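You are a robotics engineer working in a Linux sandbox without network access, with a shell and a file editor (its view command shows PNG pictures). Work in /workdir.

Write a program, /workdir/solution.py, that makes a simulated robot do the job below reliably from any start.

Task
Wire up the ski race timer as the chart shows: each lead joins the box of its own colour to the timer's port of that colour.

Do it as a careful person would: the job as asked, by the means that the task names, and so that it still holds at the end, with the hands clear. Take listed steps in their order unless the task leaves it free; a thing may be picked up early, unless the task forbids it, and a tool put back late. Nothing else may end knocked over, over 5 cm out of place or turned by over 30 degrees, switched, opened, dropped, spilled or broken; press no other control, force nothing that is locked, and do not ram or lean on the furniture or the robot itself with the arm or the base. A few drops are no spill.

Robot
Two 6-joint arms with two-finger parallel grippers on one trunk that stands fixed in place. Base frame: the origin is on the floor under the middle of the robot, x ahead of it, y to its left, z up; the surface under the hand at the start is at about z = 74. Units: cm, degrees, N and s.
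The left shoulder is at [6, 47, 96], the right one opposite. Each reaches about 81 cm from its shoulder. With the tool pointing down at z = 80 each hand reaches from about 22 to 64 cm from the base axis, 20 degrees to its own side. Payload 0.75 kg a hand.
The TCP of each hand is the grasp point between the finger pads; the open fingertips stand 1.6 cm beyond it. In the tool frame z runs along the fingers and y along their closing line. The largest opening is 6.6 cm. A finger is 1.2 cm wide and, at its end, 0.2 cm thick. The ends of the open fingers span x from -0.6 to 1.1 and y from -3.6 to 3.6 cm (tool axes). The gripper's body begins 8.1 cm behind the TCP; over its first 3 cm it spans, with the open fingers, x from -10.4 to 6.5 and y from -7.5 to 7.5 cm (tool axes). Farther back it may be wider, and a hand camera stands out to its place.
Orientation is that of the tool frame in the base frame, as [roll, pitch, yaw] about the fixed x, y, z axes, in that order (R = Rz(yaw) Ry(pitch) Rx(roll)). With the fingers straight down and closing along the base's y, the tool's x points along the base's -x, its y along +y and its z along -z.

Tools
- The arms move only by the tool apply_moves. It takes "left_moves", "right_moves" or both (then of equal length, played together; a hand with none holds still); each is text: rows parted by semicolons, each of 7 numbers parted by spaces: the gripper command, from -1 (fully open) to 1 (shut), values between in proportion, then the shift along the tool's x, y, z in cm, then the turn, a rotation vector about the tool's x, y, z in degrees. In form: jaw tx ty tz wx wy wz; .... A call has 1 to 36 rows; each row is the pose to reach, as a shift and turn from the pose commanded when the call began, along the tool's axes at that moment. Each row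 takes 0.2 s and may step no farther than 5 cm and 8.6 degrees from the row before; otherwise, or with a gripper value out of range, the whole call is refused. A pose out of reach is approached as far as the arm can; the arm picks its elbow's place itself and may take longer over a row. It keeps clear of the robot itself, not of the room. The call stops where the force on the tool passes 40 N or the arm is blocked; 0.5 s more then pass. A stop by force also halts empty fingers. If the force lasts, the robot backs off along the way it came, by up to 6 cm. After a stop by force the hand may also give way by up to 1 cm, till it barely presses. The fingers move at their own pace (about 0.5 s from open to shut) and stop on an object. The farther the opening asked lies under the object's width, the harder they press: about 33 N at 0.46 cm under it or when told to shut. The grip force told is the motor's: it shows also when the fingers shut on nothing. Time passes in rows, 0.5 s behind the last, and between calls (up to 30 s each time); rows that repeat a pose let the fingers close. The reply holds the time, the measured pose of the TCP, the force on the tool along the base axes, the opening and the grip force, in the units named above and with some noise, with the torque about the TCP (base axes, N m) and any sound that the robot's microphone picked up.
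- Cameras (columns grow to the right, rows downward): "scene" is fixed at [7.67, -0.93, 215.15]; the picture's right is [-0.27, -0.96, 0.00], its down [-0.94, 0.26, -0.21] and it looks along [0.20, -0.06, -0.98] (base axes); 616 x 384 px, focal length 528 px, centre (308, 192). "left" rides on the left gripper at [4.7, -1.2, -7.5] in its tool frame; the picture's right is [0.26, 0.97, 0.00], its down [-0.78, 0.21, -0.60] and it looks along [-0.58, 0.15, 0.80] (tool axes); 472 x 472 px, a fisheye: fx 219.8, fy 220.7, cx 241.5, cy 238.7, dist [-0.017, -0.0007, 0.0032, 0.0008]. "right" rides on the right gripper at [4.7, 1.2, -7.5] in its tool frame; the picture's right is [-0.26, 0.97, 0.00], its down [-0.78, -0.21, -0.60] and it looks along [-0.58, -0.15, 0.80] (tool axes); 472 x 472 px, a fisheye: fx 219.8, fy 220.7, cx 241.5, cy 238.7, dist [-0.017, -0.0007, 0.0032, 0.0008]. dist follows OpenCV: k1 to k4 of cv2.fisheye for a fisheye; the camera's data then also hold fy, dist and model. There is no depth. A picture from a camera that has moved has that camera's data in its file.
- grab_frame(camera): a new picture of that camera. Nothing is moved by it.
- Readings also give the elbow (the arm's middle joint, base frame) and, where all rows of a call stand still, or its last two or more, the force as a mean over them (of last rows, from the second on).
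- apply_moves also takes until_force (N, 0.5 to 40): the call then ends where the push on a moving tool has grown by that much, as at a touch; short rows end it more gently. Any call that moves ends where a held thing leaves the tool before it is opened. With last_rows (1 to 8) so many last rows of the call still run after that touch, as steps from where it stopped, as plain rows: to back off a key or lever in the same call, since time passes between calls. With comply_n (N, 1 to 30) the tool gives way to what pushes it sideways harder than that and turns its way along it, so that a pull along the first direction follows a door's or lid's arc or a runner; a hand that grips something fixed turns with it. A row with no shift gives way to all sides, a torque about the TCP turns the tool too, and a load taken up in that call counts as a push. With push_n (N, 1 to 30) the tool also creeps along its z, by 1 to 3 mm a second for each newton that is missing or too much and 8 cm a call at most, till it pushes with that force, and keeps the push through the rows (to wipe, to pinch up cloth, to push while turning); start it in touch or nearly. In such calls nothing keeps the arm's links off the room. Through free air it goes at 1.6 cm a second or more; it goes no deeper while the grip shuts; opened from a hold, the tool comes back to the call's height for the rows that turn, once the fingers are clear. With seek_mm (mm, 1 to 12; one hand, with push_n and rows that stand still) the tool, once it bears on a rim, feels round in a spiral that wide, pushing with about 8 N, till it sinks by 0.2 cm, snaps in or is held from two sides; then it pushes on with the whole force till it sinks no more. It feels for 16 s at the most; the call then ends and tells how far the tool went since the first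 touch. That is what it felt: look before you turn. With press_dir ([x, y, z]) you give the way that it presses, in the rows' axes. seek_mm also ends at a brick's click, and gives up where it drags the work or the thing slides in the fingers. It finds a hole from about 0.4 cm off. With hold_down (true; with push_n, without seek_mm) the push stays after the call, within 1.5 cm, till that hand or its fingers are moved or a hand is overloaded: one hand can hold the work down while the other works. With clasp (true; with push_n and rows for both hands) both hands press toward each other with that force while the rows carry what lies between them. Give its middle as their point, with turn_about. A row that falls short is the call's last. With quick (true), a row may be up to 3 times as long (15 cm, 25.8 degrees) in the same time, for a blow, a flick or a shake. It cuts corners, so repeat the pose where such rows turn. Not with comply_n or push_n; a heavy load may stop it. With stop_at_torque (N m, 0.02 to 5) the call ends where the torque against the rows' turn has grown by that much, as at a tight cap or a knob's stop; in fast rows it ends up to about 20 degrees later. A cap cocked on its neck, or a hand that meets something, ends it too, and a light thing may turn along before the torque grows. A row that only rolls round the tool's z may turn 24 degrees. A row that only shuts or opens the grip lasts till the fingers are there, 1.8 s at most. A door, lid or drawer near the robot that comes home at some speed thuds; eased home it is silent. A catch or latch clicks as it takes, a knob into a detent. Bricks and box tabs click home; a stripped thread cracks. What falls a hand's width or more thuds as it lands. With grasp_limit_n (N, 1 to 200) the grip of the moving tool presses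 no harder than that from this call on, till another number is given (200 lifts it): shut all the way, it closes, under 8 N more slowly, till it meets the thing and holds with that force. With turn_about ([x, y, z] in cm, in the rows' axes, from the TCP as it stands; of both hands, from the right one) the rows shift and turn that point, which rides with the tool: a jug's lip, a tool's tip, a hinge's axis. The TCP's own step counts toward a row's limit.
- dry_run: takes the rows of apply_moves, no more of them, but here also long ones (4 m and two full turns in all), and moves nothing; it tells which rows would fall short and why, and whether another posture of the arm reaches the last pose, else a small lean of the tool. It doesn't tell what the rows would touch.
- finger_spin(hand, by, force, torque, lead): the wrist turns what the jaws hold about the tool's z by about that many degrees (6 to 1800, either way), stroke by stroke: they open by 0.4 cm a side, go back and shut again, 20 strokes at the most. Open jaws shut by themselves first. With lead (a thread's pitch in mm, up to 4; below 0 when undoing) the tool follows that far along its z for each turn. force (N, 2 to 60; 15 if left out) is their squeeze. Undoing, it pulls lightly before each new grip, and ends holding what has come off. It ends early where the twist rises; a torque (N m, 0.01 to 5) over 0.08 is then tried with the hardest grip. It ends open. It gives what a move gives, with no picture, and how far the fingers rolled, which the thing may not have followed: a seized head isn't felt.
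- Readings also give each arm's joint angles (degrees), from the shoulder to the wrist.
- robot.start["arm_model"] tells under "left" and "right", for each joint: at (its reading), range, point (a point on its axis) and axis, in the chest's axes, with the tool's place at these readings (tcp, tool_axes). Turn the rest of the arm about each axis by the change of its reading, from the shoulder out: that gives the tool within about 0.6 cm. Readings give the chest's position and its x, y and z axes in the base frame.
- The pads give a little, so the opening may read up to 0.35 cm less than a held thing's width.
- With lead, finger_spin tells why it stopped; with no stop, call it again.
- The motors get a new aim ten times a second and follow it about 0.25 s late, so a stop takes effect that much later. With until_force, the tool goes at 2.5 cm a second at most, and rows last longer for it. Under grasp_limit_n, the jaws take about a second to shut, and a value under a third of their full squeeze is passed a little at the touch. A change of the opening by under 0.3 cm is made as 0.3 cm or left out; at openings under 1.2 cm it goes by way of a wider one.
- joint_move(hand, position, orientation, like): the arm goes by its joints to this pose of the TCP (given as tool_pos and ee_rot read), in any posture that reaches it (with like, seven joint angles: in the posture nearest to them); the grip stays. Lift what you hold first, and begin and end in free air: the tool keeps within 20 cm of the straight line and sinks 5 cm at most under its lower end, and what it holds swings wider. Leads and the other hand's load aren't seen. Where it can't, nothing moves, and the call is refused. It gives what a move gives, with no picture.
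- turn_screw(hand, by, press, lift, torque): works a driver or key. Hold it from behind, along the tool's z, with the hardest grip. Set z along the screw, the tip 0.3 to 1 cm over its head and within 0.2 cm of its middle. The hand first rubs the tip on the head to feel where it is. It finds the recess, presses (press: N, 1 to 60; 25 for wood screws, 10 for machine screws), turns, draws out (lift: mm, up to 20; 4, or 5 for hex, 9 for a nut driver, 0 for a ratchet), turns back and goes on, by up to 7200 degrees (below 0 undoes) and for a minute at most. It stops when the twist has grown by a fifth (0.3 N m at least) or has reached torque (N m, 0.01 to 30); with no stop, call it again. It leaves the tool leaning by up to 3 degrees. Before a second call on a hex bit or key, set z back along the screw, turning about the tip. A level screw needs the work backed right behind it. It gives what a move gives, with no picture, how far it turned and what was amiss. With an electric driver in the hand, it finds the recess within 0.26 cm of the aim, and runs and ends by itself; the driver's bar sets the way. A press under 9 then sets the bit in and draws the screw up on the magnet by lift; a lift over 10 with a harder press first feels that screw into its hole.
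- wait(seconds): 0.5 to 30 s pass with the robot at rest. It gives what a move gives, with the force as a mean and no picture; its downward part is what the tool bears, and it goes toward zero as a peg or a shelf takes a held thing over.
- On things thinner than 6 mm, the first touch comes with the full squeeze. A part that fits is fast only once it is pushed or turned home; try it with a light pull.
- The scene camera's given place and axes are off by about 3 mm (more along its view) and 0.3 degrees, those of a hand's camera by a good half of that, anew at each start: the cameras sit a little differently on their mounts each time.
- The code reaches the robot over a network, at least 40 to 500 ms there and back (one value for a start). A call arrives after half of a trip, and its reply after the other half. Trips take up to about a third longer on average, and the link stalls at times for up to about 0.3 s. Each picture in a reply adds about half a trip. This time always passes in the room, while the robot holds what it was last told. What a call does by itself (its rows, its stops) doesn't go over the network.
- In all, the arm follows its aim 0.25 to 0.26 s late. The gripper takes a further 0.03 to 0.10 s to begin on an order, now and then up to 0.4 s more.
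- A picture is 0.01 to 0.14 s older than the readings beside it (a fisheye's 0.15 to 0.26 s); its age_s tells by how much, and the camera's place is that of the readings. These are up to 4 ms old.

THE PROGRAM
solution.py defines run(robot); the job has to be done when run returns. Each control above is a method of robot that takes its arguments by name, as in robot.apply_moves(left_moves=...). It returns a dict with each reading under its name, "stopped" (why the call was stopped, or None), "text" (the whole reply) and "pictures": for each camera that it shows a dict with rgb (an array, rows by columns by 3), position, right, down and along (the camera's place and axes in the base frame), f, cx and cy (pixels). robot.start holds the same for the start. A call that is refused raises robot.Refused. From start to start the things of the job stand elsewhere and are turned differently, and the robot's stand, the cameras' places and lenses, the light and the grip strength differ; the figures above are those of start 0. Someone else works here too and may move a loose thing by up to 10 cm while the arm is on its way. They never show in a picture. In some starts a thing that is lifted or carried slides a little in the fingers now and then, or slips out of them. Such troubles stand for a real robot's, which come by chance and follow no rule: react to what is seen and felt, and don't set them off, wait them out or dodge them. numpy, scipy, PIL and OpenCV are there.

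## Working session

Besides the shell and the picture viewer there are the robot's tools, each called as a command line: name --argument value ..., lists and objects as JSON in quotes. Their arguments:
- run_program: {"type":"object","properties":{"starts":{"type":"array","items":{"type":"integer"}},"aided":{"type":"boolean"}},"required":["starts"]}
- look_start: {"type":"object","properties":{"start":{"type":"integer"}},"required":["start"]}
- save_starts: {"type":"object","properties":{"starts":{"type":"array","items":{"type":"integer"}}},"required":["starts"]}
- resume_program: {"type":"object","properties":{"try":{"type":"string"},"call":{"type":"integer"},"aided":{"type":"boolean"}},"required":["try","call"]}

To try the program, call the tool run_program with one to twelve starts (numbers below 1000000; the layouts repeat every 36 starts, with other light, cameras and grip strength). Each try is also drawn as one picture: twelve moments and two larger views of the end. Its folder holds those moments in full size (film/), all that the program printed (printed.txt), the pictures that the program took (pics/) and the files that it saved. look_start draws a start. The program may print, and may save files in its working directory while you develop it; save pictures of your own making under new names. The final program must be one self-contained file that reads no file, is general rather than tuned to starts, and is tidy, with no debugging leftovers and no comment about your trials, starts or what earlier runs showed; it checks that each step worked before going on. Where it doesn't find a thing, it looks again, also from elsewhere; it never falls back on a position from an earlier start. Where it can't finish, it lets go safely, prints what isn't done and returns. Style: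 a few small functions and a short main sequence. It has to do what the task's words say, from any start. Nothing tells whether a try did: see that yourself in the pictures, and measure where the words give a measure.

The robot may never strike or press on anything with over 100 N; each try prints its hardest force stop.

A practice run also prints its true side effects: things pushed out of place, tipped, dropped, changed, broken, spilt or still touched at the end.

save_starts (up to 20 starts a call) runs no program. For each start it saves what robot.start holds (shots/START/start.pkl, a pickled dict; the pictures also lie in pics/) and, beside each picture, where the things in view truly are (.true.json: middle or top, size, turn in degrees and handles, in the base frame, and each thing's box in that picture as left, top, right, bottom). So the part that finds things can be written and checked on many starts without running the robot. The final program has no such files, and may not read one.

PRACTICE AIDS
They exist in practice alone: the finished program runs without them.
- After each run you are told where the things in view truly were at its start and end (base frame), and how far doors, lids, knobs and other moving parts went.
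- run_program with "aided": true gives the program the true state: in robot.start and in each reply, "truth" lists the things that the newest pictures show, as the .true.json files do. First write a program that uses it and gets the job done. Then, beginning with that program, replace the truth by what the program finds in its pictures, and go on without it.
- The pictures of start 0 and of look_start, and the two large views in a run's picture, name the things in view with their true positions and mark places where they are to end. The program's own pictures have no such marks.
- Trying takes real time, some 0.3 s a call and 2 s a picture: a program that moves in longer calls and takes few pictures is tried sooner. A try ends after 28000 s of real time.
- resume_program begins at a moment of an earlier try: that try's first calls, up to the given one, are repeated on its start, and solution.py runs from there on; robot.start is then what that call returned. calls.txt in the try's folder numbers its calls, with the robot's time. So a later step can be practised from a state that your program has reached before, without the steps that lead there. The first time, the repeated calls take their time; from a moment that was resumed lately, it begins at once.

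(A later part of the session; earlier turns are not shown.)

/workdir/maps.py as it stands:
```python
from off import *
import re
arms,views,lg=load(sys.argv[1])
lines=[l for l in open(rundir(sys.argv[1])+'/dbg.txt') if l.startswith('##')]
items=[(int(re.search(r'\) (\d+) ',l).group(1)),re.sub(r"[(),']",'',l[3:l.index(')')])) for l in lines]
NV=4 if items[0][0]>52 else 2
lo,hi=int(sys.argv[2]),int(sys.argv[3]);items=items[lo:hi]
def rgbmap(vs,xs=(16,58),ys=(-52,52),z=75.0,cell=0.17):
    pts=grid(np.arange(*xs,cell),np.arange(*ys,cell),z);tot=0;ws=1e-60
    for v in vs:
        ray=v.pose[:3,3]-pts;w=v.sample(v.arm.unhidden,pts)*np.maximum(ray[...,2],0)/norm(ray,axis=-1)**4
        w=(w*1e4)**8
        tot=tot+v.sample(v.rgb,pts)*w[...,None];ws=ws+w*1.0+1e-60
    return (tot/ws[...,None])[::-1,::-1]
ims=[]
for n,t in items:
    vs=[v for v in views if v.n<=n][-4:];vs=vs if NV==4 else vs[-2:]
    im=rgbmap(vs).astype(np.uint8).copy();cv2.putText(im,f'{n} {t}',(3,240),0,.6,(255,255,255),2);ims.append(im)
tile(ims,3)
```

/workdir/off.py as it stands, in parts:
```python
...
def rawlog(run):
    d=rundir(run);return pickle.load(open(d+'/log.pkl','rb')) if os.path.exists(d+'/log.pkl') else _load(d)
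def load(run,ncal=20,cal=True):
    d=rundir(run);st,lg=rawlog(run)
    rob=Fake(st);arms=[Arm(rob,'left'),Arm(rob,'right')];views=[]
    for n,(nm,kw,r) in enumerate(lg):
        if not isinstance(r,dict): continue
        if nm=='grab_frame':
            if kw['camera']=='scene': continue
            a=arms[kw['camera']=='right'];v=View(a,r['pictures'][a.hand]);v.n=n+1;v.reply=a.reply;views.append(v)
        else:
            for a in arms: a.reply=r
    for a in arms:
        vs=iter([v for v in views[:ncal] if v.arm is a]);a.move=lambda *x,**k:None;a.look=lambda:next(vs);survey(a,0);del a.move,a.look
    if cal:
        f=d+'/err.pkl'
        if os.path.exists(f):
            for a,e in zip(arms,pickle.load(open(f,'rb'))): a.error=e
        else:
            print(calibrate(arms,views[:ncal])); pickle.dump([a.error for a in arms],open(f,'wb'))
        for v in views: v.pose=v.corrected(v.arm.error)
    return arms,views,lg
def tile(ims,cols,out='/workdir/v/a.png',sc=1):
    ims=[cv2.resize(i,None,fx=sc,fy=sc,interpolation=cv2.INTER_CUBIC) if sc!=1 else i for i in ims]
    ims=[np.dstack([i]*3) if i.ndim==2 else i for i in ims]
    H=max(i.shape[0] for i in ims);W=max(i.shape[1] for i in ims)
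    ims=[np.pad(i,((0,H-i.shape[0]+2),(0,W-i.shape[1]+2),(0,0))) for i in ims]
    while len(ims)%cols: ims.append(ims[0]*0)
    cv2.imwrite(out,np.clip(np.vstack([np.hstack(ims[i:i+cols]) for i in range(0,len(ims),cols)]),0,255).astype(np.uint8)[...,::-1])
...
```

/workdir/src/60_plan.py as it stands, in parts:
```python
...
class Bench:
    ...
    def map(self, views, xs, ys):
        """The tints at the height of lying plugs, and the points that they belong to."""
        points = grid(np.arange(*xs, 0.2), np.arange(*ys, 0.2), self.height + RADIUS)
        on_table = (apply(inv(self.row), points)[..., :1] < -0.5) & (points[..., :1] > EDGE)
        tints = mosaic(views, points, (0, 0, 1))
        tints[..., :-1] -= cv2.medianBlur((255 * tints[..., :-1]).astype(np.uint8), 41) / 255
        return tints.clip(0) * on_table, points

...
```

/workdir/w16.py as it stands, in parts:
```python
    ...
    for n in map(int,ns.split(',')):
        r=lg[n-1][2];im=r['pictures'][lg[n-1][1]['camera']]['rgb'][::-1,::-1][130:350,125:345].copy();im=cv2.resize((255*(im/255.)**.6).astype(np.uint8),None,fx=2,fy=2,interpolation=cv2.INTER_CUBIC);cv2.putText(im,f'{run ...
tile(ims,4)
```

run_program --starts '[18,19,20,21,22,23,24,25,26,27,28,29]' --aided true

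```text
start 18: the program ran to its end; ended at 1597 s after 772 calls; force stops 12, the hardest at 46 N; side effects: none; picture: runs/031_start18/film.png
truly, at the start (base frame, cm): green lead middle [44.7, -33.9, 74.3]; green jack plug middle [40.5, -18.3, 74.7], turned 21.0 degrees; green jack plug middle [45.1, -16.6, 74.7], turned 21.0 degrees; red lead middle [43.4, 18.5, 74.3]; red jack plug middle [37.4, 3.4, 74.7], turned 154.0 degrees; red jack plug middle [41.7, 1.3, 74.7], turned -26.0 degrees; yellow lead middle [24.5, -26.8, 74.3]; yellow jack plug middle [25.6, -9.8, 74.7], turned 168.0 degrees; yellow jack plug middle [30.3, -10.8, 74.7], turned 168.0 degrees; blue lead middle [27.7, 23.8, 74.3]; blue jack plug middle [26.0, 6.8, 74.7], turned 2.0 degrees; blue jack plug middle [30.8, 7.0, 74.7], turned 2.0 degrees; wiring chart middle [74.3, 1.3, 87.3], turned -83.0 degrees
truly, at the end (base frame, cm): green lead middle [34.9, 18.4, 77.0]; green jack plug middle [48.5, 7.8, 78.5], turned 82.0 degrees; green jack plug middle [48.5, 36.0, 78.5], turned -90.0 degrees; red lead middle [38.0, -11.2, 77.3]; red jack plug middle [48.5, -21.0, 78.5], turned -90.0 degrees; red jack plug middle [48.5, 2.6, 78.5], turned 91.0 degrees; yellow lead middle [37.9, 6.2, 76.8]; yellow jack plug middle [48.5, -2.6, 78.5], turned 89.0 degrees; yellow jack plug middle [48.5, 21.5, 78.5], turned 89.0 degrees; blue lead middle [37.2, -21.5, 75.6]; blue jack plug middle [48.4, -7.8, 78.5], turned 91.0 degrees; blue jack plug middle [48.5, -37.0, 78.5], turned 90.0 degrees
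All four leads are plugged in.

start 19: the program ran to its end; ended at 1564 s after 834 calls; force stops 15, the hardest at 47 N; side effects: none; picture: runs/031_start19/film.png
truly, at the start (base frame, cm): green lead middle [37.4, -40.2, 74.3]; green jack plug middle [42.8, -24.1, 74.7], turned -26.0 degrees; green jack plug middle [47.1, -26.2, 74.7], turned -26.0 degrees; red lead middle [49.2, 5.6, 74.3]; red jack plug middle [42.8, -9.2, 74.7], turned 152.0 degrees; red jack plug middle [47.1, -11.5, 74.7], turned -28.0 degrees; yellow lead middle [28.7, -27.4, 74.2]; yellow jack plug middle [30.1, -10.4, 74.7], turned -14.0 degrees; yellow jack plug middle [34.8, -11.5, 74.7], turned -14.0 degrees; blue lead middle [37.3, 23.2, 74.3]; blue jack plug middle [34.3, 6.5, 74.7], turned -2.0 degrees; blue jack plug middle [39.1, 6.3, 74.7], turned -2.0 degrees
truly, at the end (base frame, cm): green lead middle [45.5, 4.8, 77.3]; green jack plug middle [53.3, -2.2, 78.5], turned -88.0 degrees; green jack plug middle [53.5, 26.0, 78.5], turned -90.0 degrees; red lead middle [46.3, -15.2, 76.9]; red jack plug middle [53.4, -7.4, 78.5], turned 90.0 degrees; red jack plug middle [53.5, -31.0, 78.5], turned 90.0 degrees; yellow lead middle [41.4, -4.8, 75.8]; yellow jack plug middle [53.5, -12.6, 78.5], turned -90.0 degrees; yellow jack plug middle [53.4, 11.5, 78.5], turned -88.0 degrees; blue lead middle [43.7, -26.3, 76.2]; blue jack plug middle [53.4, -17.8, 78.5], turned -92.0 degrees; blue jack plug middle [53.5, -47.0, 78.5], turned 103.0 degrees
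All four leads are plugged in.

start 20: the program ran to its end; ended at 1997 s after 908 calls; force stops 14, the hardest at 52 N; side effects: none; picture: runs/031_start20/film.png
truly, at the start (base frame, cm): green lead middle [41.5, -33.1, 74.3]; green jack plug middle [42.8, -16.1, 74.7], turned -13.0 degrees; green jack plug middle [47.6, -17.2, 74.7], turned -13.0 degrees; red lead middle [50.0, 27.2, 74.3]; red jack plug middle [45.9, 10.7, 74.7], turned 174.0 degrees; red jack plug middle [50.7, 10.2, 74.7], turned -6.0 degrees; yellow lead middle [27.0, -36.1, 73.4]; yellow jack plug middle [28.8, -19.2, 74.7], turned -18.0 degrees; yellow jack plug middle [33.5, -20.7, 74.7], turned -18.0 degrees; blue lead middle [41.3, 14.8, 74.3]; blue jack plug middle [43.3, 1.4, 74.7], turned -23.0 degrees; blue jack plug middle [47.7, -0.5, 74.7], turned -23.0 degrees
truly, at the end (base frame, cm): green lead middle [43.9, 10.0, 77.0]; green jack plug middle [53.4, 2.8, 78.5], turned 80.0 degrees; green jack plug middle [53.3, 31.0, 78.5], turned 90.0 degrees; red lead middle [43.0, -9.3, 77.3]; red jack plug middle [53.5, -2.4, 78.5], turned 94.0 degrees; red jack plug middle [53.5, -26.0, 78.5], turned -90.0 degrees; yellow lead middle [42.4, 2.1, 76.0]; yellow jack plug middle [53.5, -7.6, 78.5], turned -90.0 degrees; yellow jack plug middle [53.4, 16.5, 78.5], turned 89.0 degrees; blue lead middle [45.4, -19.9, 76.0]; blue jack plug middle [53.4, -42.0, 78.5], turned 95.0 degrees; blue jack plug middle [53.5, -12.8, 78.5], turned -91.0 degrees
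All four leads are plugged in.

start 21: the program ran to its end; ended at 1465 s after 809 calls; force stops 2, the hardest at 42 N; side effects: none; picture: runs/031_start21/film.png
truly, at the start (base frame, cm): green lead middle [41.1, -24.7, 74.4]; green jack plug middle [43.6, -8.0, 74.7], turned -17.0 degrees; green jack plug middle [48.3, -9.1, 74.7], turned -17.0 degrees; red lead middle [37.4, 25.3, 74.5]; red jack plug middle [40.1, 8.6, 74.7], turned -168.0 degrees; red jack plug middle [44.7, 10.0, 74.7], turned -166.0 degrees; yellow lead middle [33.4, -32.5, 74.3]; yellow jack plug middle [33.9, -14.9, 74.7], turned 171.0 degrees; yellow jack plug middle [38.3, -16.8, 74.7], turned 170.0 degrees; blue lead middle [35.1, 29.2, 74.3]; blue jack plug middle [30.9, 12.7, 74.7], turned 174.0 degrees; blue jack plug middle [35.7, 12.3, 74.7], turned 1.0 degrees
truly, at the end (base frame, cm): green lead middle [46.1, 8.5, 77.5]; green jack plug middle [53.5, 2.8, 78.5], turned 90.0 degrees; green jack plug middle [53.5, 31.0, 78.5], turned -89.0 degrees; red lead middle [43.1, -8.1, 76.8]; red jack plug middle [53.5, -2.4, 78.5], turned 90.0 degrees; red jack plug middle [53.5, -26.0, 78.5], turned 90.0 degrees; yellow lead middle [45.5, -3.6, 77.7]; yellow jack plug middle [53.4, -7.6, 78.5], turned -87.0 degrees; yellow jack plug middle [53.5, 16.5, 78.5], turned -90.0 degrees; blue lead middle [39.4, -25.2, 76.2]; blue jack plug middle [53.4, -12.8, 78.5], turned -90.0 degrees; blue jack plug middle [53.5, -42.0, 78.5], turned -93.0 degrees
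All four leads are plugged in.

start 22: the program ran to its end; ended at 1247 s after 576 calls; force stops 0; side effects: none; picture: runs/031_start22/film.png
truly, at the start (base frame, cm): green lead middle [42.5, -19.2, 74.3]; green jack plug middle [39.4, -3.2, 74.7], turned 14.0 degrees; green jack plug middle [44.1, -2.0, 74.7], turned 14.0 degrees; red lead middle [44.9, 27.5, 74.3]; red jack plug middle [38.1, 13.4, 74.7], turned 144.0 degrees; red jack plug middle [42.1, 10.5, 74.7], turned -36.0 degrees; yellow lead middle [32.3, -36.8, 74.3]; yellow jack plug middle [28.8, -20.1, 74.7], turned -176.0 degrees; yellow jack plug middle [33.6, -19.8, 74.7], turned -176.0 degrees; blue lead middle [31.4, 15.5, 74.3]; blue jack plug middle [28.6, -1.3, 74.7], turned -2.0 degrees; blue jack plug middle [33.4, -1.4, 74.7], turned -2.0 degrees
truly, at the end (base frame, cm): green lead middle [33.6, 22.1, 75.5]; green jack plug middle [48.5, 36.0, 78.5], turned -88.0 degrees; green jack plug middle [48.5, 7.8, 78.5], turned 88.0 degrees; red lead middle [36.9, -9.4, 77.0]; red jack plug middle [48.4, -21.0, 78.5], turned -89.0 degrees; red jack plug middle [48.5, 2.6, 78.5], turned 91.0 degrees; yellow lead middle [38.1, 2.2, 76.4]; yellow jack plug middle [48.4, -2.6, 78.5], turned -88.0 degrees; yellow jack plug middle [48.5, 21.5, 78.5], turned -89.0 degrees; blue lead middle [35.8, -20.1, 76.5]; blue jack plug middle [48.5, -7.8, 78.5], turned 90.0 degrees; blue jack plug middle [48.5, -37.0, 78.5], turned 90.0 degrees
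All four leads are plugged in.

start 23: the program ran to its end; ended at 2074 s after 958 calls; force stops 9, the hardest at 46 N; side effects: none; picture: runs/031_start23/film.png
truly, at the start (base frame, cm): green lead middle [38.6, -25.5, 74.3]; green jack plug middle [35.5, -8.8, 74.7], turned 2.0 degrees; green jack plug middle [40.3, -8.6, 74.7], turned 2.0 degrees; red lead middle [39.4, 32.4, 74.3]; red jack plug middle [38.9, 15.4, 74.7], turned 5.0 degrees; red jack plug middle [43.5, 15.8, 74.7], turned 6.0 degrees; yellow lead middle [32.3, -16.6, 74.3]; yellow jack plug middle [30.5, -1.8, 74.7], turned -154.0 degrees; yellow jack plug middle [34.8, 0.3, 74.7], turned -154.0 degrees; blue lead middle [32.7, 30.6, 74.3]; blue jack plug middle [26.4, 14.8, 74.7], turned -14.0 degrees; blue jack plug middle [31.1, 13.6, 74.7], turned -14.0 degrees
truly, at the end (base frame, cm): green lead middle [34.7, 21.3, 76.3]; green jack plug middle [48.5, 7.8, 78.5], turned 88.0 degrees; green jack plug middle [48.5, 36.0, 78.5], turned -88.0 degrees; red lead middle [42.4, -17.1, 79.3]; red jack plug middle [48.5, 2.6, 78.5], turned 91.0 degrees; red jack plug middle [48.5, -21.0, 78.5], turned 90.0 degrees; yellow lead middle [35.2, -8.0, 75.1]; yellow jack plug middle [48.5, -2.6, 78.5], turned 89.0 degrees; yellow jack plug middle [47.8, 1.8, 74.8], turned 178.0 degrees; blue lead middle [35.8, -21.3, 75.9]; blue jack plug middle [48.5, -7.8, 78.5], turned 91.0 degrees; blue jack plug middle [48.5, -37.0, 78.5], turned -92.0 degrees
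Not plugged in fully: yellow box.

start 24: the program ran to its end; ended at 1903 s after 942 calls; force stops 15, the hardest at 40 N; side effects: none; picture: runs/031_start24/film.png
truly, at the start (base frame, cm): green lead middle [48.9, -42.8, 74.3]; green jack plug middle [44.4, -27.2, 74.7], turned 21.0 degrees; green jack plug middle [49.0, -25.4, 74.7], turned 21.0 degrees; red lead middle [44.6, 15.7, 74.4]; red jack plug middle [44.4, -1.2, 74.7], turned -169.0 degrees; red jack plug middle [49.2, -0.7, 74.8], turned 4.0 degrees; yellow lead middle [36.8, -33.2, 74.3]; yellow jack plug middle [38.2, -16.2, 74.7], turned 167.0 degrees; yellow jack plug middle [42.8, -17.2, 74.7], turned 167.0 degrees; blue lead middle [44.6, 9.7, 74.3]; blue jack plug middle [32.3, -2.3, 74.7], turned 141.0 degrees; blue jack plug middle [36.2, -5.1, 74.7], turned 144.0 degrees
truly, at the end (base frame, cm): green lead middle [48.3, 2.9, 78.5]; green jack plug middle [53.5, -2.2, 78.5], turned -90.0 degrees; green jack plug middle [53.4, 26.0, 78.5], turned -89.0 degrees; red lead middle [43.5, -17.5, 76.6]; red jack plug middle [53.4, -7.4, 78.5], turned -91.0 degrees; red jack plug middle [53.5, -31.0, 78.5], turned 91.0 degrees; yellow lead middle [39.3, -0.6, 75.9]; yellow jack plug middle [53.5, -12.6, 78.5], turned 90.0 degrees; yellow jack plug middle [53.5, 11.5, 78.5], turned -88.0 degrees; blue lead middle [39.8, -28.2, 75.7]; blue jack plug middle [53.5, -47.0, 78.5], turned 90.0 degrees; blue jack plug middle [51.1, -11.4, 76.0], turned -11.0 degrees
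Not plugged in fully: blue port.

start 25: the program ran to its end; ended at 1683 s after 828 calls; force stops 3, the hardest at 40 N; side effects: none; picture: runs/031_start25/film.png
truly, at the start (base frame, cm): green lead middle [42.7, -21.8, 74.3]; green jack plug middle [46.4, -5.2, 74.7], turned -21.0 degrees; green jack plug middle [51.0, -6.9, 74.7], turned -21.0 degrees; red lead middle [41.6, 35.9, 74.3]; red jack plug middle [42.3, 18.9, 74.7], turned -169.0 degrees; red jack plug middle [47.1, 19.8, 74.7], turned 11.0 degrees; yellow lead middle [27.6, -19.5, 73.7]; yellow jack plug middle [31.6, -3.0, 74.7], turned -24.0 degrees; yellow jack plug middle [36.0, -4.9, 74.7], turned -24.0 degrees; blue lead middle [27.0, 22.2, 73.0]; blue jack plug middle [33.1, 6.5, 74.7], turned -147.0 degrees; blue jack plug middle [37.2, 9.1, 74.7], turned -147.0 degrees
truly, at the end (base frame, cm): green lead middle [44.7, 24.5, 77.1]; green jack plug middle [53.5, 17.8, 78.5], turned 88.0 degrees; green jack plug middle [53.4, 46.0, 78.5], turned 91.0 degrees; red lead middle [42.0, 3.6, 76.4]; red jack plug middle [53.5, 12.6, 78.5], turned -91.0 degrees; red jack plug middle [53.4, -11.0, 78.5], turned -91.0 degrees; yellow lead middle [39.2, 17.9, 76.8]; yellow jack plug middle [53.5, 7.4, 78.5], turned -90.0 degrees; yellow jack plug middle [53.5, 31.5, 78.5], turned -88.0 degrees; blue lead middle [43.9, -5.4, 77.2]; blue jack plug middle [53.5, 2.2, 78.5], turned -91.0 degrees; blue jack plug middle [53.4, -27.0, 78.5], turned 91.0 degrees
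All four leads are plugged in.

start 26: the program ran to its end; ended at 2288 s after 979 calls; force stops 13, the hardest at 40 N; side effects: none; picture: runs/031_start26/film.png
truly, at the start (base frame, cm): green lead middle [46.6, -24.9, 74.3]; green jack plug middle [42.9, -8.3, 74.7], turned 4.0 degrees; green jack plug middle [47.8, -7.9, 74.7], turned 4.0 degrees; red lead middle [34.7, 20.9, 74.4]; red jack plug middle [41.2, 6.0, 74.7], turned -143.0 degrees; red jack plug middle [45.9, 7.4, 74.7], turned -149.0 degrees; yellow lead middle [41.6, -38.9, 74.3]; yellow jack plug middle [38.4, -22.1, 74.7], turned -177.0 degrees; yellow jack plug middle [43.1, -21.9, 74.7], turned -179.0 degrees; blue lead middle [34.1, 27.4, 74.3]; blue jack plug middle [28.8, 11.3, 74.7], turned -1.0 degrees; blue jack plug middle [33.8, 10.6, 74.8], turned -167.0 degrees
truly, at the end (base frame, cm): green lead middle [38.7, 16.4, 75.5]; green jack plug middle [53.4, 31.0, 78.5], turned -91.0 degrees; green jack plug middle [53.5, 2.8, 78.5], turned 90.0 degrees; red lead middle [42.3, -17.1, 76.6]; red jack plug middle [53.5, -2.4, 78.5], turned 91.0 degrees; red jack plug middle [53.5, -26.0, 78.5], turned 90.0 degrees; yellow lead middle [46.4, 1.0, 76.8]; yellow jack plug middle [53.5, 16.5, 78.5], turned 89.0 degrees; yellow jack plug middle [53.5, -7.6, 78.5], turned 90.0 degrees; blue lead middle [42.4, -26.9, 76.4]; blue jack plug middle [53.5, -12.8, 78.5], turned -90.0 degrees; blue jack plug middle [53.4, -42.0, 78.5], turned -94.0 degrees
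All four leads are plugged in.

start 27: the program ran to its end; ended at 3064 s after 1365 calls; force stops 67, the hardest at 40 N; side effects: none; picture: runs/031_start27/film.png
truly, at the start (base frame, cm): green lead middle [32.8, -27.7, 74.3]; green jack plug middle [31.5, -10.6, 74.7], turned -3.0 degrees; green jack plug middle [36.5, -11.1, 74.7], turned -180.0 degrees; red lead middle [38.6, 33.5, 74.3]; red jack plug middle [35.7, 16.7, 74.7], turned 178.0 degrees; red jack plug middle [40.6, 16.6, 74.7], turned -1.0 degrees; yellow lead middle [37.6, -16.5, 74.3]; yellow jack plug middle [33.9, -0.4, 74.7], turned 177.0 degrees; yellow jack plug middle [38.5, 0.8, 74.7], turned -175.0 degrees; blue lead middle [26.0, 26.3, 74.3]; blue jack plug middle [24.4, 9.3, 74.7], turned 3.0 degrees; blue jack plug middle [29.2, 9.6, 74.7], turned 3.0 degrees
truly, at the end (base frame, cm): green lead middle [32.1, 21.7, 76.5]; green jack plug middle [43.5, 12.8, 78.5], turned 88.0 degrees; green jack plug middle [43.5, 41.0, 78.5], turned -89.0 degrees; red lead middle [32.5, 1.6, 76.2]; red jack plug middle [43.5, 7.6, 78.5], turned -92.0 degrees; red jack plug middle [43.2, -16.0, 78.5], turned -92.0 degrees; yellow lead middle [33.6, 13.0, 77.1]; yellow jack plug middle [43.5, 26.5, 78.5], turned -91.0 degrees; yellow jack plug middle [43.5, 2.4, 78.5], turned 90.0 degrees; blue lead middle [37.3, -17.7, 76.7]; blue jack plug middle [43.5, -2.8, 78.5], turned -90.0 degrees; blue jack plug middle [43.5, -32.0, 78.5], turned -91.0 degrees
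Not plugged in fully: red box.

start 28: the program ran to its end; ended at 1743 s after 809 calls; force stops 6, the hardest at 40 N; side effects: none; picture: runs/031_start28/film.png
truly, at the start (base frame, cm): green lead middle [36.5, -24.7, 74.3]; green jack plug middle [38.7, -7.8, 74.7], turned -16.0 degrees; green jack plug middle [43.3, -9.1, 74.7], turned -16.0 degrees; red lead middle [40.1, 27.7, 74.4]; red jack plug middle [38.8, 9.6, 74.7], turned 0.0 degrees; red jack plug middle [42.9, 12.4, 74.7], turned -8.0 degrees; yellow lead middle [26.6, -17.7, 74.3]; yellow jack plug middle [25.5, -0.7, 74.7], turned 175.0 degrees; yellow jack plug middle [30.3, -1.1, 74.7], turned 175.0 degrees; blue lead middle [33.6, 29.6, 74.3]; blue jack plug middle [27.2, 13.8, 74.7], turned -16.0 degrees; blue jack plug middle [31.8, 12.7, 74.7], turned -10.0 degrees
truly, at the end (base frame, cm): green lead middle [38.2, 16.1, 77.1]; green jack plug middle [48.5, 7.8, 78.5], turned 89.0 degrees; green jack plug middle [48.4, 36.0, 78.5], turned -87.0 degrees; red lead middle [35.7, -7.5, 76.3]; red jack plug middle [48.5, 2.6, 78.5], turned 91.0 degrees; red jack plug middle [48.4, -21.0, 78.5], turned 91.0 degrees; yellow lead middle [39.6, 7.5, 75.5]; yellow jack plug middle [48.5, -2.6, 78.5], turned 89.0 degrees; yellow jack plug middle [48.5, 21.5, 78.5], turned 90.0 degrees; blue lead middle [35.8, -22.5, 75.9]; blue jack plug middle [48.5, -7.8, 78.5], turned 91.0 degrees; blue jack plug middle [48.5, -37.0, 78.5], turned 89.0 degrees
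All four leads are plugged in.

start 29: the program ran to its end; ended at 1683 s after 848 calls; force stops 3, the hardest at 49 N; side effects: none; picture: runs/031_start29/film.png
truly, at the start (base frame, cm): green lead middle [33.3, -28.1, 74.3]; green jack plug middle [30.9, -11.2, 74.7], turned 0.0 degrees; green jack plug middle [35.7, -11.2, 74.7], turned 0.0 degrees; red lead middle [41.4, 37.1, 74.6]; red jack plug middle [35.5, 23.2, 74.7], turned -38.0 degrees; red jack plug middle [39.2, 20.2, 74.7], turned -39.0 degrees; yellow lead middle [26.4, -11.9, 74.3]; yellow jack plug middle [31.0, 4.5, 74.7], turned 156.0 degrees; yellow jack plug middle [35.4, 2.6, 74.7], turned 156.0 degrees; blue lead middle [34.3, 37.8, 74.3]; blue jack plug middle [22.9, 25.1, 74.7], turned -34.0 degrees; blue jack plug middle [26.9, 22.4, 74.7], turned -34.0 degrees
truly, at the end (base frame, cm): green lead middle [34.5, 19.0, 77.3]; green jack plug middle [43.5, 12.8, 78.5], turned 90.0 degrees; green jack plug middle [43.5, 41.0, 78.5], turned -90.0 degrees; red lead middle [33.2, -2.1, 76.6]; red jack plug middle [43.5, 7.6, 78.5], turned 91.0 degrees; red jack plug middle [43.5, -16.0, 78.5], turned 90.0 degrees; yellow lead middle [36.2, 11.8, 77.0]; yellow jack plug middle [43.5, 2.4, 78.5], turned 88.0 degrees; yellow jack plug middle [43.5, 26.5, 78.5], turned 91.0 degrees; blue lead middle [35.2, -11.4, 75.8]; blue jack plug middle [43.5, -2.8, 78.5], turned 92.0 degrees; blue jack plug middle [43.4, -32.0, 78.5], turned -91.0 degrees
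All four leads are plugged in.
```

```bash
cd /workdir && grep TROUBLE runs/031_*/dbg.txt | sed 's/runs\/031_//; s/\/dbg.txt: *TROUBLE//' | cut -c1-100; cat rep.sh
```

```text
start18 the right hand holds no plug 316
start18 the right hand holds no plug 334
start18 the right hand holds no plug 416
start18 the right arm did not get to its goal 479
start18 the right arm did not get to its goal 502
start18 the right arm did not get to its goal 561
start18 no green plug lies where it can be grasped 567
start18 no green plug lies where it can be grasped 573
start18 the right arm did not get to its goal 592
start18 no green plug lies where it can be grasped 598
start18 no green plug lies where it can be grasped 604
start18 no green plug lies where it can be grasped 610
start19 the right hand holds no plug 392
start19 the blue plug is not where it was seen 545
start19 the blue plug is not where it was seen 559
start19 the blue plug is not where it was seen 573
start19 the right arm did not get to its goal 601
start20 the left hand holds no plug 501
start20 the plug is held down 527
start20 the right arm did not get to its goal 579
start20 a cord is caught with the plug 603
start20 no red plug lies where it can be grasped 704
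start20 the red plug is not where it was seen 718
start20 no red plug lies where it can be grasped 728
start20 the red cord is not where it was seen 765
start21 the right hand holds no plug 258
start21 the left arm did not get to its goal 524
start21 a cord is caught with the plug 546
start21 the right arm did not get to its goal 596
start21 the red plug is not where it was seen 610
start21 the plug lies badly in the hand 638
start23 the plug lies badly in the hand 223
start23 the plug lies badly in the hand 247
start23 the right hand holds no plug 287
start23 no yellow plug lies where it can be grasped 436
start23 no yellow plug lies where it can be grasped 442
start23 no yellow plug lies where it can be grasped 448
start23 no yellow plug lies where it can be grasped 454
start23 no yellow plug lies where it can be grasped 460
start23 no yellow plug lies where it can be grasped 466
start23 no yellow plug lies where it can be grasped 472
start23 the right arm did not get to its goal 730
start23 no yellow plug lies where it can be grasped 824
start23 no yellow plug lies where it can be grasped 830
start23 no yellow plug lies where it can be grasped 836
start23 no yellow plug lies where it can be grasped 842
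start23 no yellow plug lies where it can be grasped 848
start23 no yellow plug lies where it can be grasped 854
start23 no yellow plug lies where it can be grasped 860
start23 no yellow plug lies where it can be grasped 894
start23 no yellow plug lies where it can be grasped 900
start23 no yellow plug lies where it can be grasped 906
start23 no yellow plug lies where it can be grasped 912
start23 no yellow plug lies where it can be grasped 918
start23 no yellow plug lies where it can be grasped 924
start23 no yellow plug lies where it can be grasped 930
start24 a cord is caught with the plug 448
start24 the right arm did not get to its goal 471
start24 no blue plug lies where it can be grasped 756
start24 no blue plug lies where it can be grasped 766
start24 no blue plug lies where it can be grasped 776
start24 no blue plug lies where it can be grasped 786
start24 no blue plug lies where it can be grasped 796
start24 no blue plug lies where it can be grasped 806
start24 no blue plug lies where it can be grasped 816
start24 no blue plug lies where it can be grasped 854
start24 no blue plug lies where it can be grasped 864
start24 no blue plug lies where it can be grasped 874
start24 no blue plug lies where it can be grasped 884
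start24 no blue plug lies where it can be grasped 894
start24 no blue plug lies where it can be grasped 904
start24 no blue plug lies where it can be grasped 914
start25 the left arm cannot reach a pose 288
start25 the left arm cannot reach a pose 314
start25 the left hand holds no plug 338
start25 the blue plug is not where it was seen 488
start25 the blue plug is not where it was seen 502
start25 the blue plug is not where it was seen 516
start26 the plug lies badly in the hand 318
start26 a cord is caught with the plug 340
start26 a cord is caught with the plug 411
start26 a cord is caught with the plug 516
start26 the plug lies badly in the hand 567
start27 the plug lies badly in the hand 223
start27 the left hand holds no plug 280
start27 the left hand holds no plug 298
start27 the left hand holds no plug 316
start27 the plug is held down 529
start27 the plug lies badly in the hand 572
start27 the yellow plug cannot be grasped as it lies 688
start27 the left hand holds no plug 706
start27 the left arm did not get to its goal 786
start28 the plug lies badly in the hand 280
start28 a cord is caught with the plug 298
start28 there is no plug in the yellow box 406
start28 no yellow plug lies where it can be grasped 412
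start28 no yellow plug lies where it can be grasped 418
start28 no yellow plug lies where it can be grasped 424
start28 no yellow plug lies where it can be grasped 430
start28 no yellow plug lies where it can be grasped 436
start28 no yellow plug lies where it can be grasped 442
start28 no yellow plug lies where it can be grasped 635
start28 no yellow plug lies where it can be grasped 641
start28 no yellow plug lies where it can be grasped 647
start28 no yellow plug lies where it can be grasped 653
start28 the left arm did not get to its goal 695
start29 the blue plug cannot be grasped as it lies 290
start29 the plug lies badly in the hand 314
start29 no yellow plug lies where it can be grasped 381
start29 no yellow plug lies where it can be grasped 387
start29 no yellow plug lies where it can be grasped 393
start29 no green plug lies where it can be grasped 545
start29 no green plug lies where it can be grasped 551
start29 no green plug lies where it can be grasped 557
start29 no green plug lies where it can be grasped 563
start29 no green plug lies where it can be grasped 569
start29 no green plug lies where it can be grasped 575
start29 no green plug lies where it can be grasped 581
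start29 the left hand holds no plug 599
start29 the left arm did not get to its goal 619
start29 the right arm did not get to its goal 665
#!/bin/bash
grep '^##\|TROUBLE\|plan\|measure\|seated\|real time\|Trace\|Error\|snap\|^cal\|REFUSED\|stopped\|tug' runs/$1*/dbg.txt | sed 's/np.float64//g; s/array//g; s/  */ /g; s/apply_moves stopped: stopped in//; s/the force on the tool passed its limit at/FORCE/; s/(the readings are from after the stop)//; s/; the commanded.*//; s/ q \[.*//; s/\(^##.*), (.*), \)(.*), (.*)\]/\1]/' | cut -c1-${2:-120}
```

```bash
cd /workdir && ./rep.sh 031_start23 150 | grep -v 'measure\|seated\|push' | head -60; python3 maps.py 031_start23 0 18
```

```text
cal [ 0.41 0.12 -0.12 -0.79 -0.16 1.51 -0.06 0.11 -0.16 0.06 -0. -0.01] [ 0.59 -0.05 0.27 -2.11 -0.29 -2.54 0.09 -0.1 0.07 -0.26 0.03 -0.02] height 73
## ('blue', 'port') 56 [(0.85, 31.3, 14.8, -110), (0.84, 26.7, 16.0, -110), ] ['right', 'left']
 plan left blue [26.7 16. ] (30, 0, 0) None 
## ('yellow', 'port') 97 [(0.88, 30.9, -2.6, 120), (0.61, 35.3, -0.4, 110), ] ['right', 'left']
 plan right yellow [30.9 -2.6] (30, 0, 0) None 
## ('green', 'port') 138 [(0.94, 35.5, -9.8, 90), (0.89, 40.3, -9.6, 90), ] ['left', 'right']
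 plan right green [35.5 -9.8] (30, 0, 0) None 
 call 164  row 3 (right hand): FORCE 40 N 
 call 166  row 4 (right hand): FORCE 40 N 
 call 167  row 4 (right hand): FORCE 40 N 
## ('red', 'port') 181 [(0.91, 37.9, 16.4, -60), (0.87, 43.5, 17.0, -80), ] ['left', 'right']
 plan left red [37.9 16.4] (10, 0, 0) (([38.3, 2. ]), -75) 
## ('red', 'port') 203 [(0.97, 45.1, 16.6, -80), (0.75, 37.3, 1.4, -80), ] ['left', 'right']
 plan left red [37.3 1.4] (30, 0, 0) None 
 TROUBLE the plug lies badly in the hand 223
## ('red', 'port') 229 [(1.04, 45.9, 16.2, -40), (0.93, 36.7, 2.2, -80), ] ['left', 'right']
 plan left red [36.7 2.2] (30, 0, 0) None 
 TROUBLE the plug lies badly in the hand 247
## ('red', 'port') 253 [(0.97, 45.9, 16.0, -30), (0.69, 36.7, 2.0, -80), ] ['left', 'right']
 plan left red [36.7 2. ] (10, 0, 0) (([38.3, 2. ]), -90) 
## ('red', 'port') 275 [(0.91, 45.9, 16.0, -30), (0.65, 38.1, 2.2, -80), ] ['left', 'right']
 plan right red [38.1 2.2] (-10, 0, 0) (([ 38.3, -14. ]), -75) 
 TROUBLE the right hand holds no plug 287
## ('red', 'port') 293 [(0.97, 45.9, 16.0, -30), (0.71, 37.9, 2.4, -80), ] ['left', 'right']
 plan left red [37.9 2.4] (10, 0, 0) (([30.84, 11.9 ]), 110) ('TUG', ([36.9, 8.4]))
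 tug 295 [36.9 8.4] [0.51 0.24 0. ]
## ('red', 'port') 312 [(1.01, 45.9, 16.0, -30), (1.01, 33.5, 5.4, -70), ] ['left', 'right']
 plan left red [33.5 5.4] (10, 0, 0) (([34.3, 14. ]), -90) 
## ('red', 'port') 334 [(0.95, 43.9, 17.4, -30), (0.91, 34.3, 13.8, -80), ] ['left', 'right']
 plan left red [34.3 13.8] (30, 0, 0) None 
## ('blue', 'box') 374 [(0.82, 40.1, 18.0, -10), (0.29, 47.9, -7.0, 80), ] ['right']
 plan left blue [40.1 18. ] (30, 0, 0) (([ 32.3, -10. ]), -15) 
## ('blue', 'box') 397 [(0.84, 32.5, -10.0, -70), (0.29, 47.9, -6.8, 80), ] ['right']
 plan right blue [ 32.5 -10. ] (30, 0, 0) None 
## ('yellow', 'box') 436 [(0.76, 47.3, 0.4, 70), (0.25, 47.9, -4.6, -80), ] ['left']
 TROUBLE no yellow plug lies where it can be grasped 436
## ('yellow', 'box') 442 [(0.83, 47.1, 0.6, 80), (0.41, 45.5, -3.2, -120), ] ['left']
 TROUBLE no yellow plug lies where it can be grasped 442
## ('yellow', 'box') 448 [(0.56, 47.3, 0.6, 70), (0.27, 48.3, -0.8, 0), ] ['left']
 TROUBLE no yellow plug lies where it can be grasped 448
## ('yellow', 'box') 454 [(0.76, 47.3, 0.4, 70), (0.25, 47.9, -4.6, -80), ] ['left']
 TROUBLE no yellow plug lies where it can be grasped 454
## ('yellow', 'box') 460 [(0.85, 47.1, 0.4, 80), (0.42, 45.5, -3.2, -120), ] ['left']
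 TROUBLE no yellow plug lies where it can be grasped 460
## ('yellow', 'box') 466 [(0.56, 47.3, 0.6, 70), (0.26, 48.1, -1.0, 150), ] ['left']
 TROUBLE no yellow plug lies where it can be grasped 466
## ('yellow', 'box') 472 [(0.75, 47.3, 0.4, 70), (0.24, 47.9, -4.6, -80), ] ['left']
 TROUBLE no yellow plug lies where it can be grasped 472
## ('green', 'box') 478 [(0.76, 45.7, -10.2, 40), (0.32, 47.9, 6.8, -100), ] ['left']
 plan right green [ 45.7 -10.2] (10, 0, -25) (([31.24, -6.5 ]), 40) ('TUG', ([ 42.5, -13. ]))
 tug 480 [ 42.5 -13. ] [-0.72 0.08 0. ]
## ('green', 'box') 498 [(1.08, 37.1, -12.6, -10), (0.33, 48.1, 6.8, -80), ] ['left']
 plan right green [ 37.1 -12.6] (30, 0, 0) (([38.3, 0. ]), -15) 
## ('green', 'box') 521 [(1.04, 39.9, -0.2, 30), (0.33, 47.9, 6.8, -100), ] ['left']
 plan right green [39.9 -0.2] (30, 0, 0) (([34.3, 10. ]), 30) 
## ('green', 'box') 544 [(1.01, 34.5, 10.8, 60), (0.36, 47.9, 6.6, -100), ] ['left']
 plan left green [34.5 10.8] (30, 0, 0) None 
## ('red', 'box') 583 [(0.78, 47.5, 11.4, -70), (0.47, 47.9, 1.2, -100), ] ['right']
 plan left red [47.5 11.4] (30, 0, -155) (([29.7, 22.8]), 160) ('TUG', ([39.7, 22.8]))
 tug 585 [39.7 22.8] [ 0.44 -0.05 0. ]
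quality 0.6016998486436139
None
```

View /workdir/v/a.png

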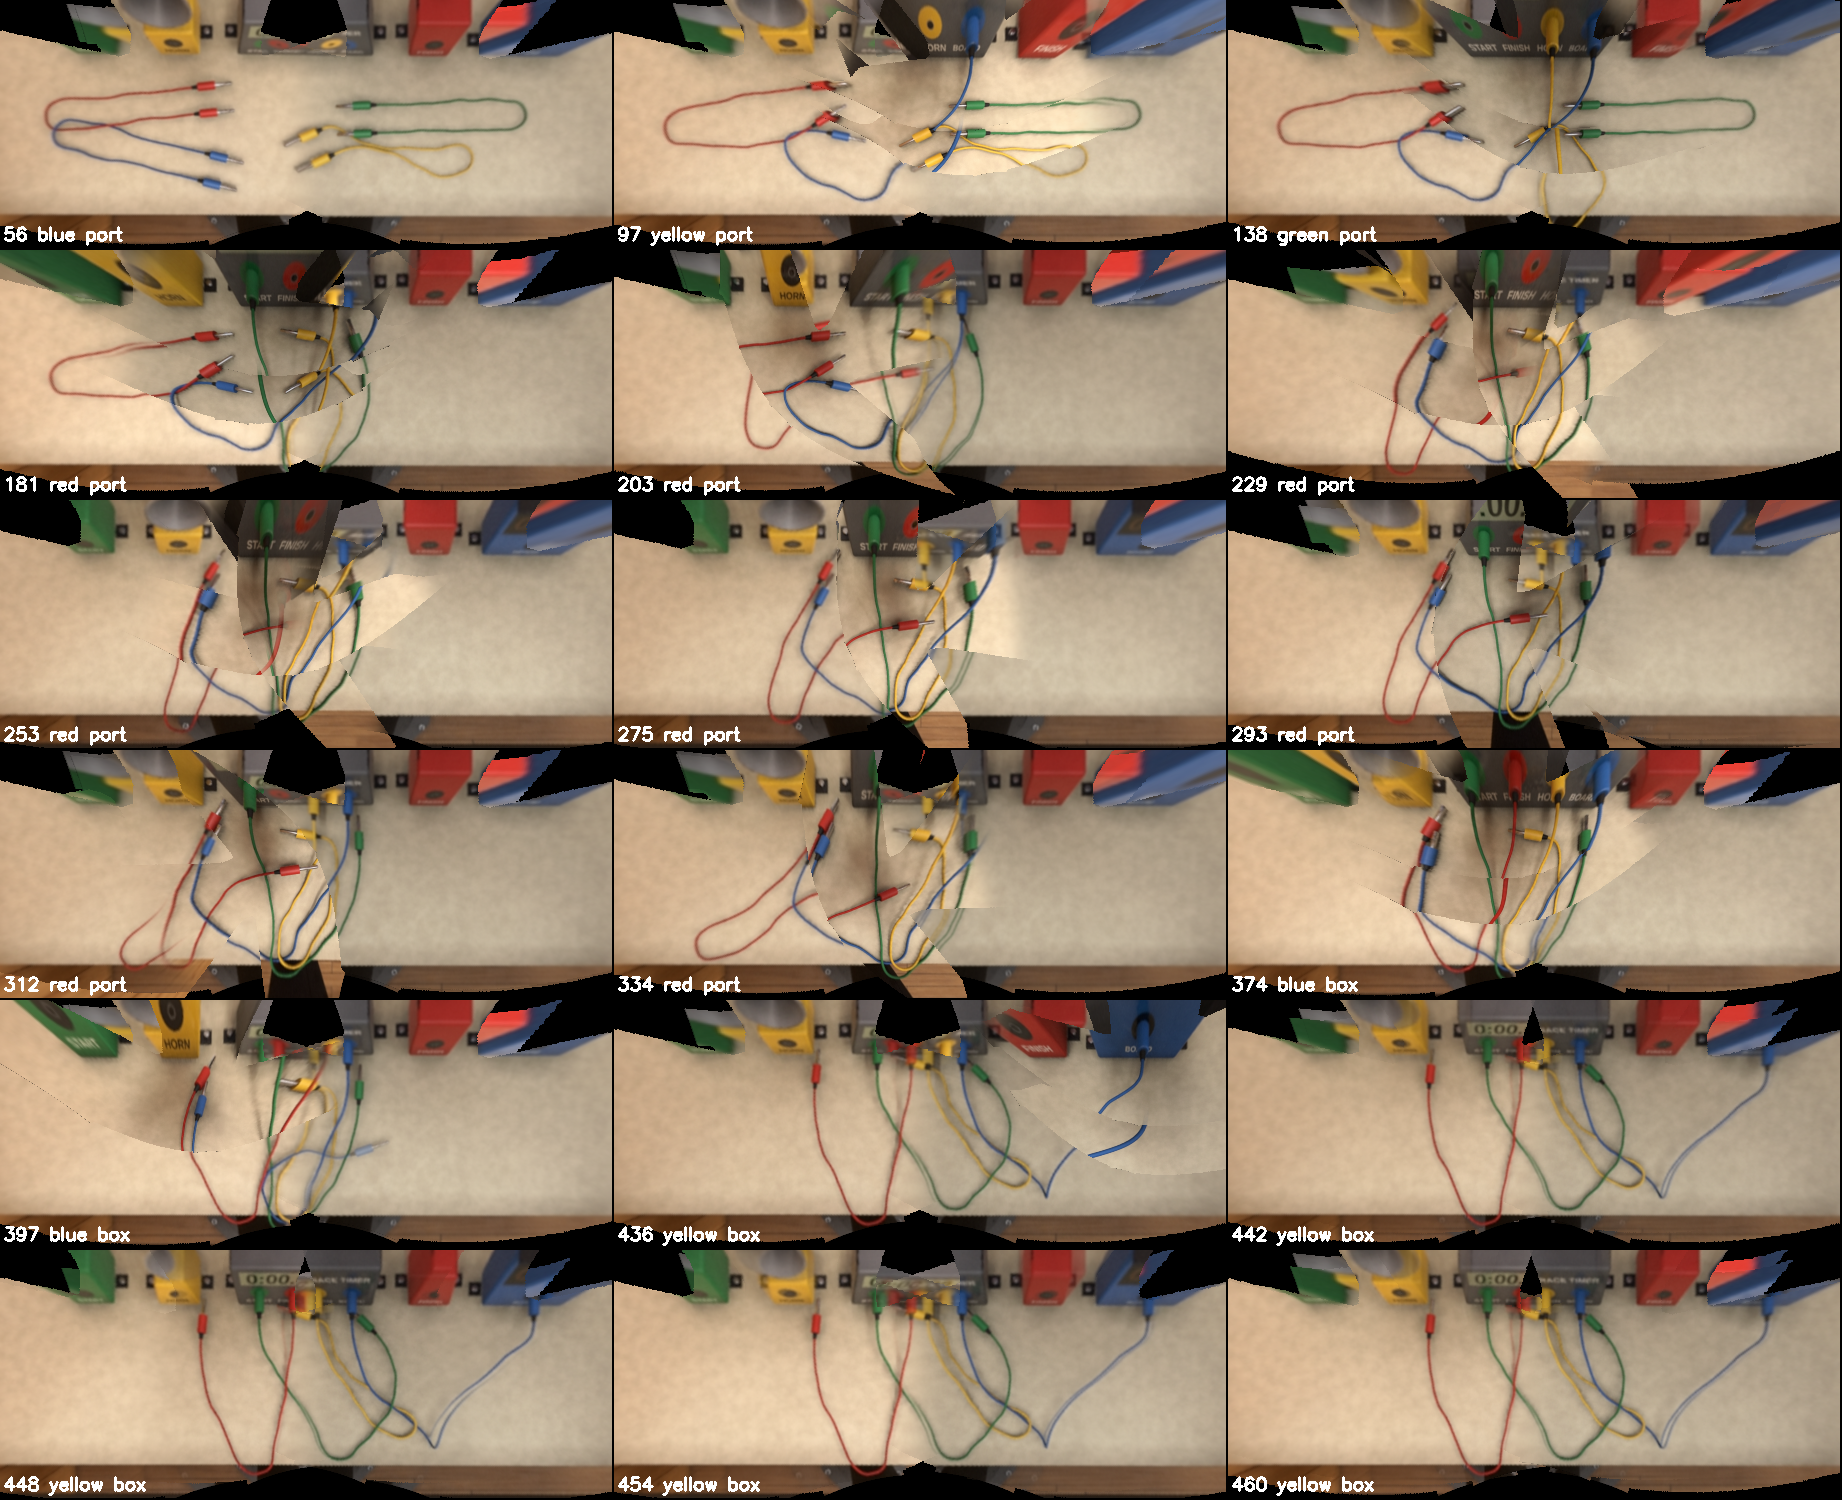

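```bash
cd /workdir && sed -i 's/NV=4 if items\[0\]\[0\]>52 else 2/NV=4 if views[20].arm is views[21].arm else 2/' maps.py && for s in 18 19 26; do ./rep.sh 030_start$s 110 | grep -E '^##|measure|seated' | awk '{printf "%s %s %s %s | ", $1,$2,$3,$4}'; echo; done
```

```text
## ('yellow', 'port') 50 | ## ('yellow', 'port') 72 | ## ('yellow', 'port') 94 | measure 106 0.46 held | seated 125 0.42 2.91 | ## ('blue', 'port') 133 | ## ('blue', 'port') 155 | measure 167 0.4 held | seated 191 0.38 2.32 | seated 205 0.39 2.88 | ## ('blue', 'box') 213 | ## ('blue', 'box') 231 | ## ('blue', 'box') 253 | measure 265 0.39 held | seated 284 0.38 2.88 | ## ('yellow', 'box') 292 | ## ('yellow', 'box') 310 | ## ('yellow', 'box') 332 | ## ('yellow', 'box') 354 | ## ('yellow', 'box') 376 | ## ('yellow', 'box') 398 | measure 410 0.36 held | seated 430 0.4 2.97 | ## ('green', 'port') 438 | ## ('green', 'port') 460 | measure 473 0.38 held | seated 492 0.44 3.05 | ## ('green', 'box') 500 | ## ('green', 'box') 519 | ## ('green', 'box') 539 | ## ('green', 'box') 558 | ## ('green', 'box') 577 | ## ('green', 'box') 599 | measure 611 0.39 held | seated 631 0.38 3.05 | ## ('red', 'port') 639 | measure 651 0.35 held | ## ('red', 'port') 663 | measure 675 0.39 held | seated 699 0.44 2.63 | seated 718 0.43 2.65 | seated 737 0.43 2.67 | seated 753 0.42 2.29 | ## ('red', 'box') 779 | ## ('red', 'box') 801 | measure 813 0.45 held | seated 832 0.41 2.86 | ## ('end', 'end') 840 | 
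## ('yellow', 'port') 54 | ## ('yellow', 'port') 80 | ## ('yellow', 'port') 106 | measure 118 0.46 held | seated 137 0.43 3.06 | ## ('blue', 'port') 149 | ## ('blue', 'port') 175 | measure 187 0.42 held | seated 205 0.39 2.95 | ## ('blue', 'box') 217 | measure 229 0.4 held | measure 247 0.4 held | seated 266 0.34 2.91 | ## ('yellow', 'box') 278 | ## ('yellow', 'box') 305 | measure 317 0.43 held | seated 336 0.43 2.96 | ## ('green', 'port') 348 | measure 360 0.46 held | ## ('green', 'port') 376 | ## ('green', 'port') 398 | ## ('green', 'port') 424 | ## ('green', 'port') 450 | measure 462 0.44 held | seated 485 0.43 2.74 | seated 499 0.46 2.65 | ## ('green', 'box') 511 | ## ('green', 'box') 537 | measure 549 0.37 held | seated 568 0.41 3.04 | ## ('red', 'port') 580 | ## ('red', 'port') 608 | measure 620 0.46 held | seated 639 0.46 2.97 | ## ('red', 'box') 651 | measure 663 0.43 held | seated 683 0.47 3.01 | ## ('end', 'end') 695 | 
## ('yellow', 'port') 54 | ## ('yellow', 'port') 81 | measure 95 0.47 held | seated 115 0.43 2.99 | ## ('blue', 'port') 127 | ## ('blue', 'port') 153 | measure 165 0.42 held | seated 188 0.39 2.53 | seated 200 0.37 2.96 | ## ('blue', 'box') 212 | ## ('blue', 'box') 238 | measure 250 0.4 held | seated 269 0.33 2.92 | ## ('yellow', 'box') 281 | ## ('yellow', 'box') 308 | measure 320 0.37 held | seated 339 0.34 2.98 | ## ('green', 'port') 351 | measure 363 0.32 held | ## ('green', 'port') 379 | ## ('green', 'port') 405 | measure 417 0.41 held | seated 440 0.45 2.36 | seated 459 0.43 2.78 | ## ('green', 'box') 471 | ## ('green', 'box') 494 | ## ('green', 'box') 521 | measure 533 0.38 held | seated 552 0.42 3.02 | ## ('red', 'port') 564 | ## ('red', 'port') 590 | measure 602 0.39 held | seated 622 0.43 2.89 | ## ('red', 'box') 634 | ## ('red', 'box')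 656 | ## ('red', 'box') 683 | ## ('red', 'box') 709 | ## ('red', 'box') 735 | measure 747 0.45 held | seated 766 0.4 3.01 | ## ('end', 'end') 778 | 
```

```bash
cd /workdir && cat > w21.py <<'EOF'
from off import *
ims=[]
for a in sys.argv[1:]:
    run,ns=a.split(':');st,lg=rawlog(run)
    for n in map(int,ns.split(',')):
        r=lg[n-1][2];im=r['pictures'][lg[n-1][1]['camera']]['rgb'][::-1,::-1].copy();im=(255*(im/255.)**.7).astype(np.uint8);cv2.putText(im,f'{run[-2:]} {n}',(5,20),0,.7,(255,255,255),2);ims.append(im)
tile(ims,4)
EOF
python3 w21.py 030_start18:675,699 030_start19:462,485 030_start26:417,440 030_start18:167,191 030_start26:165,188
```

```text
(no output)
```

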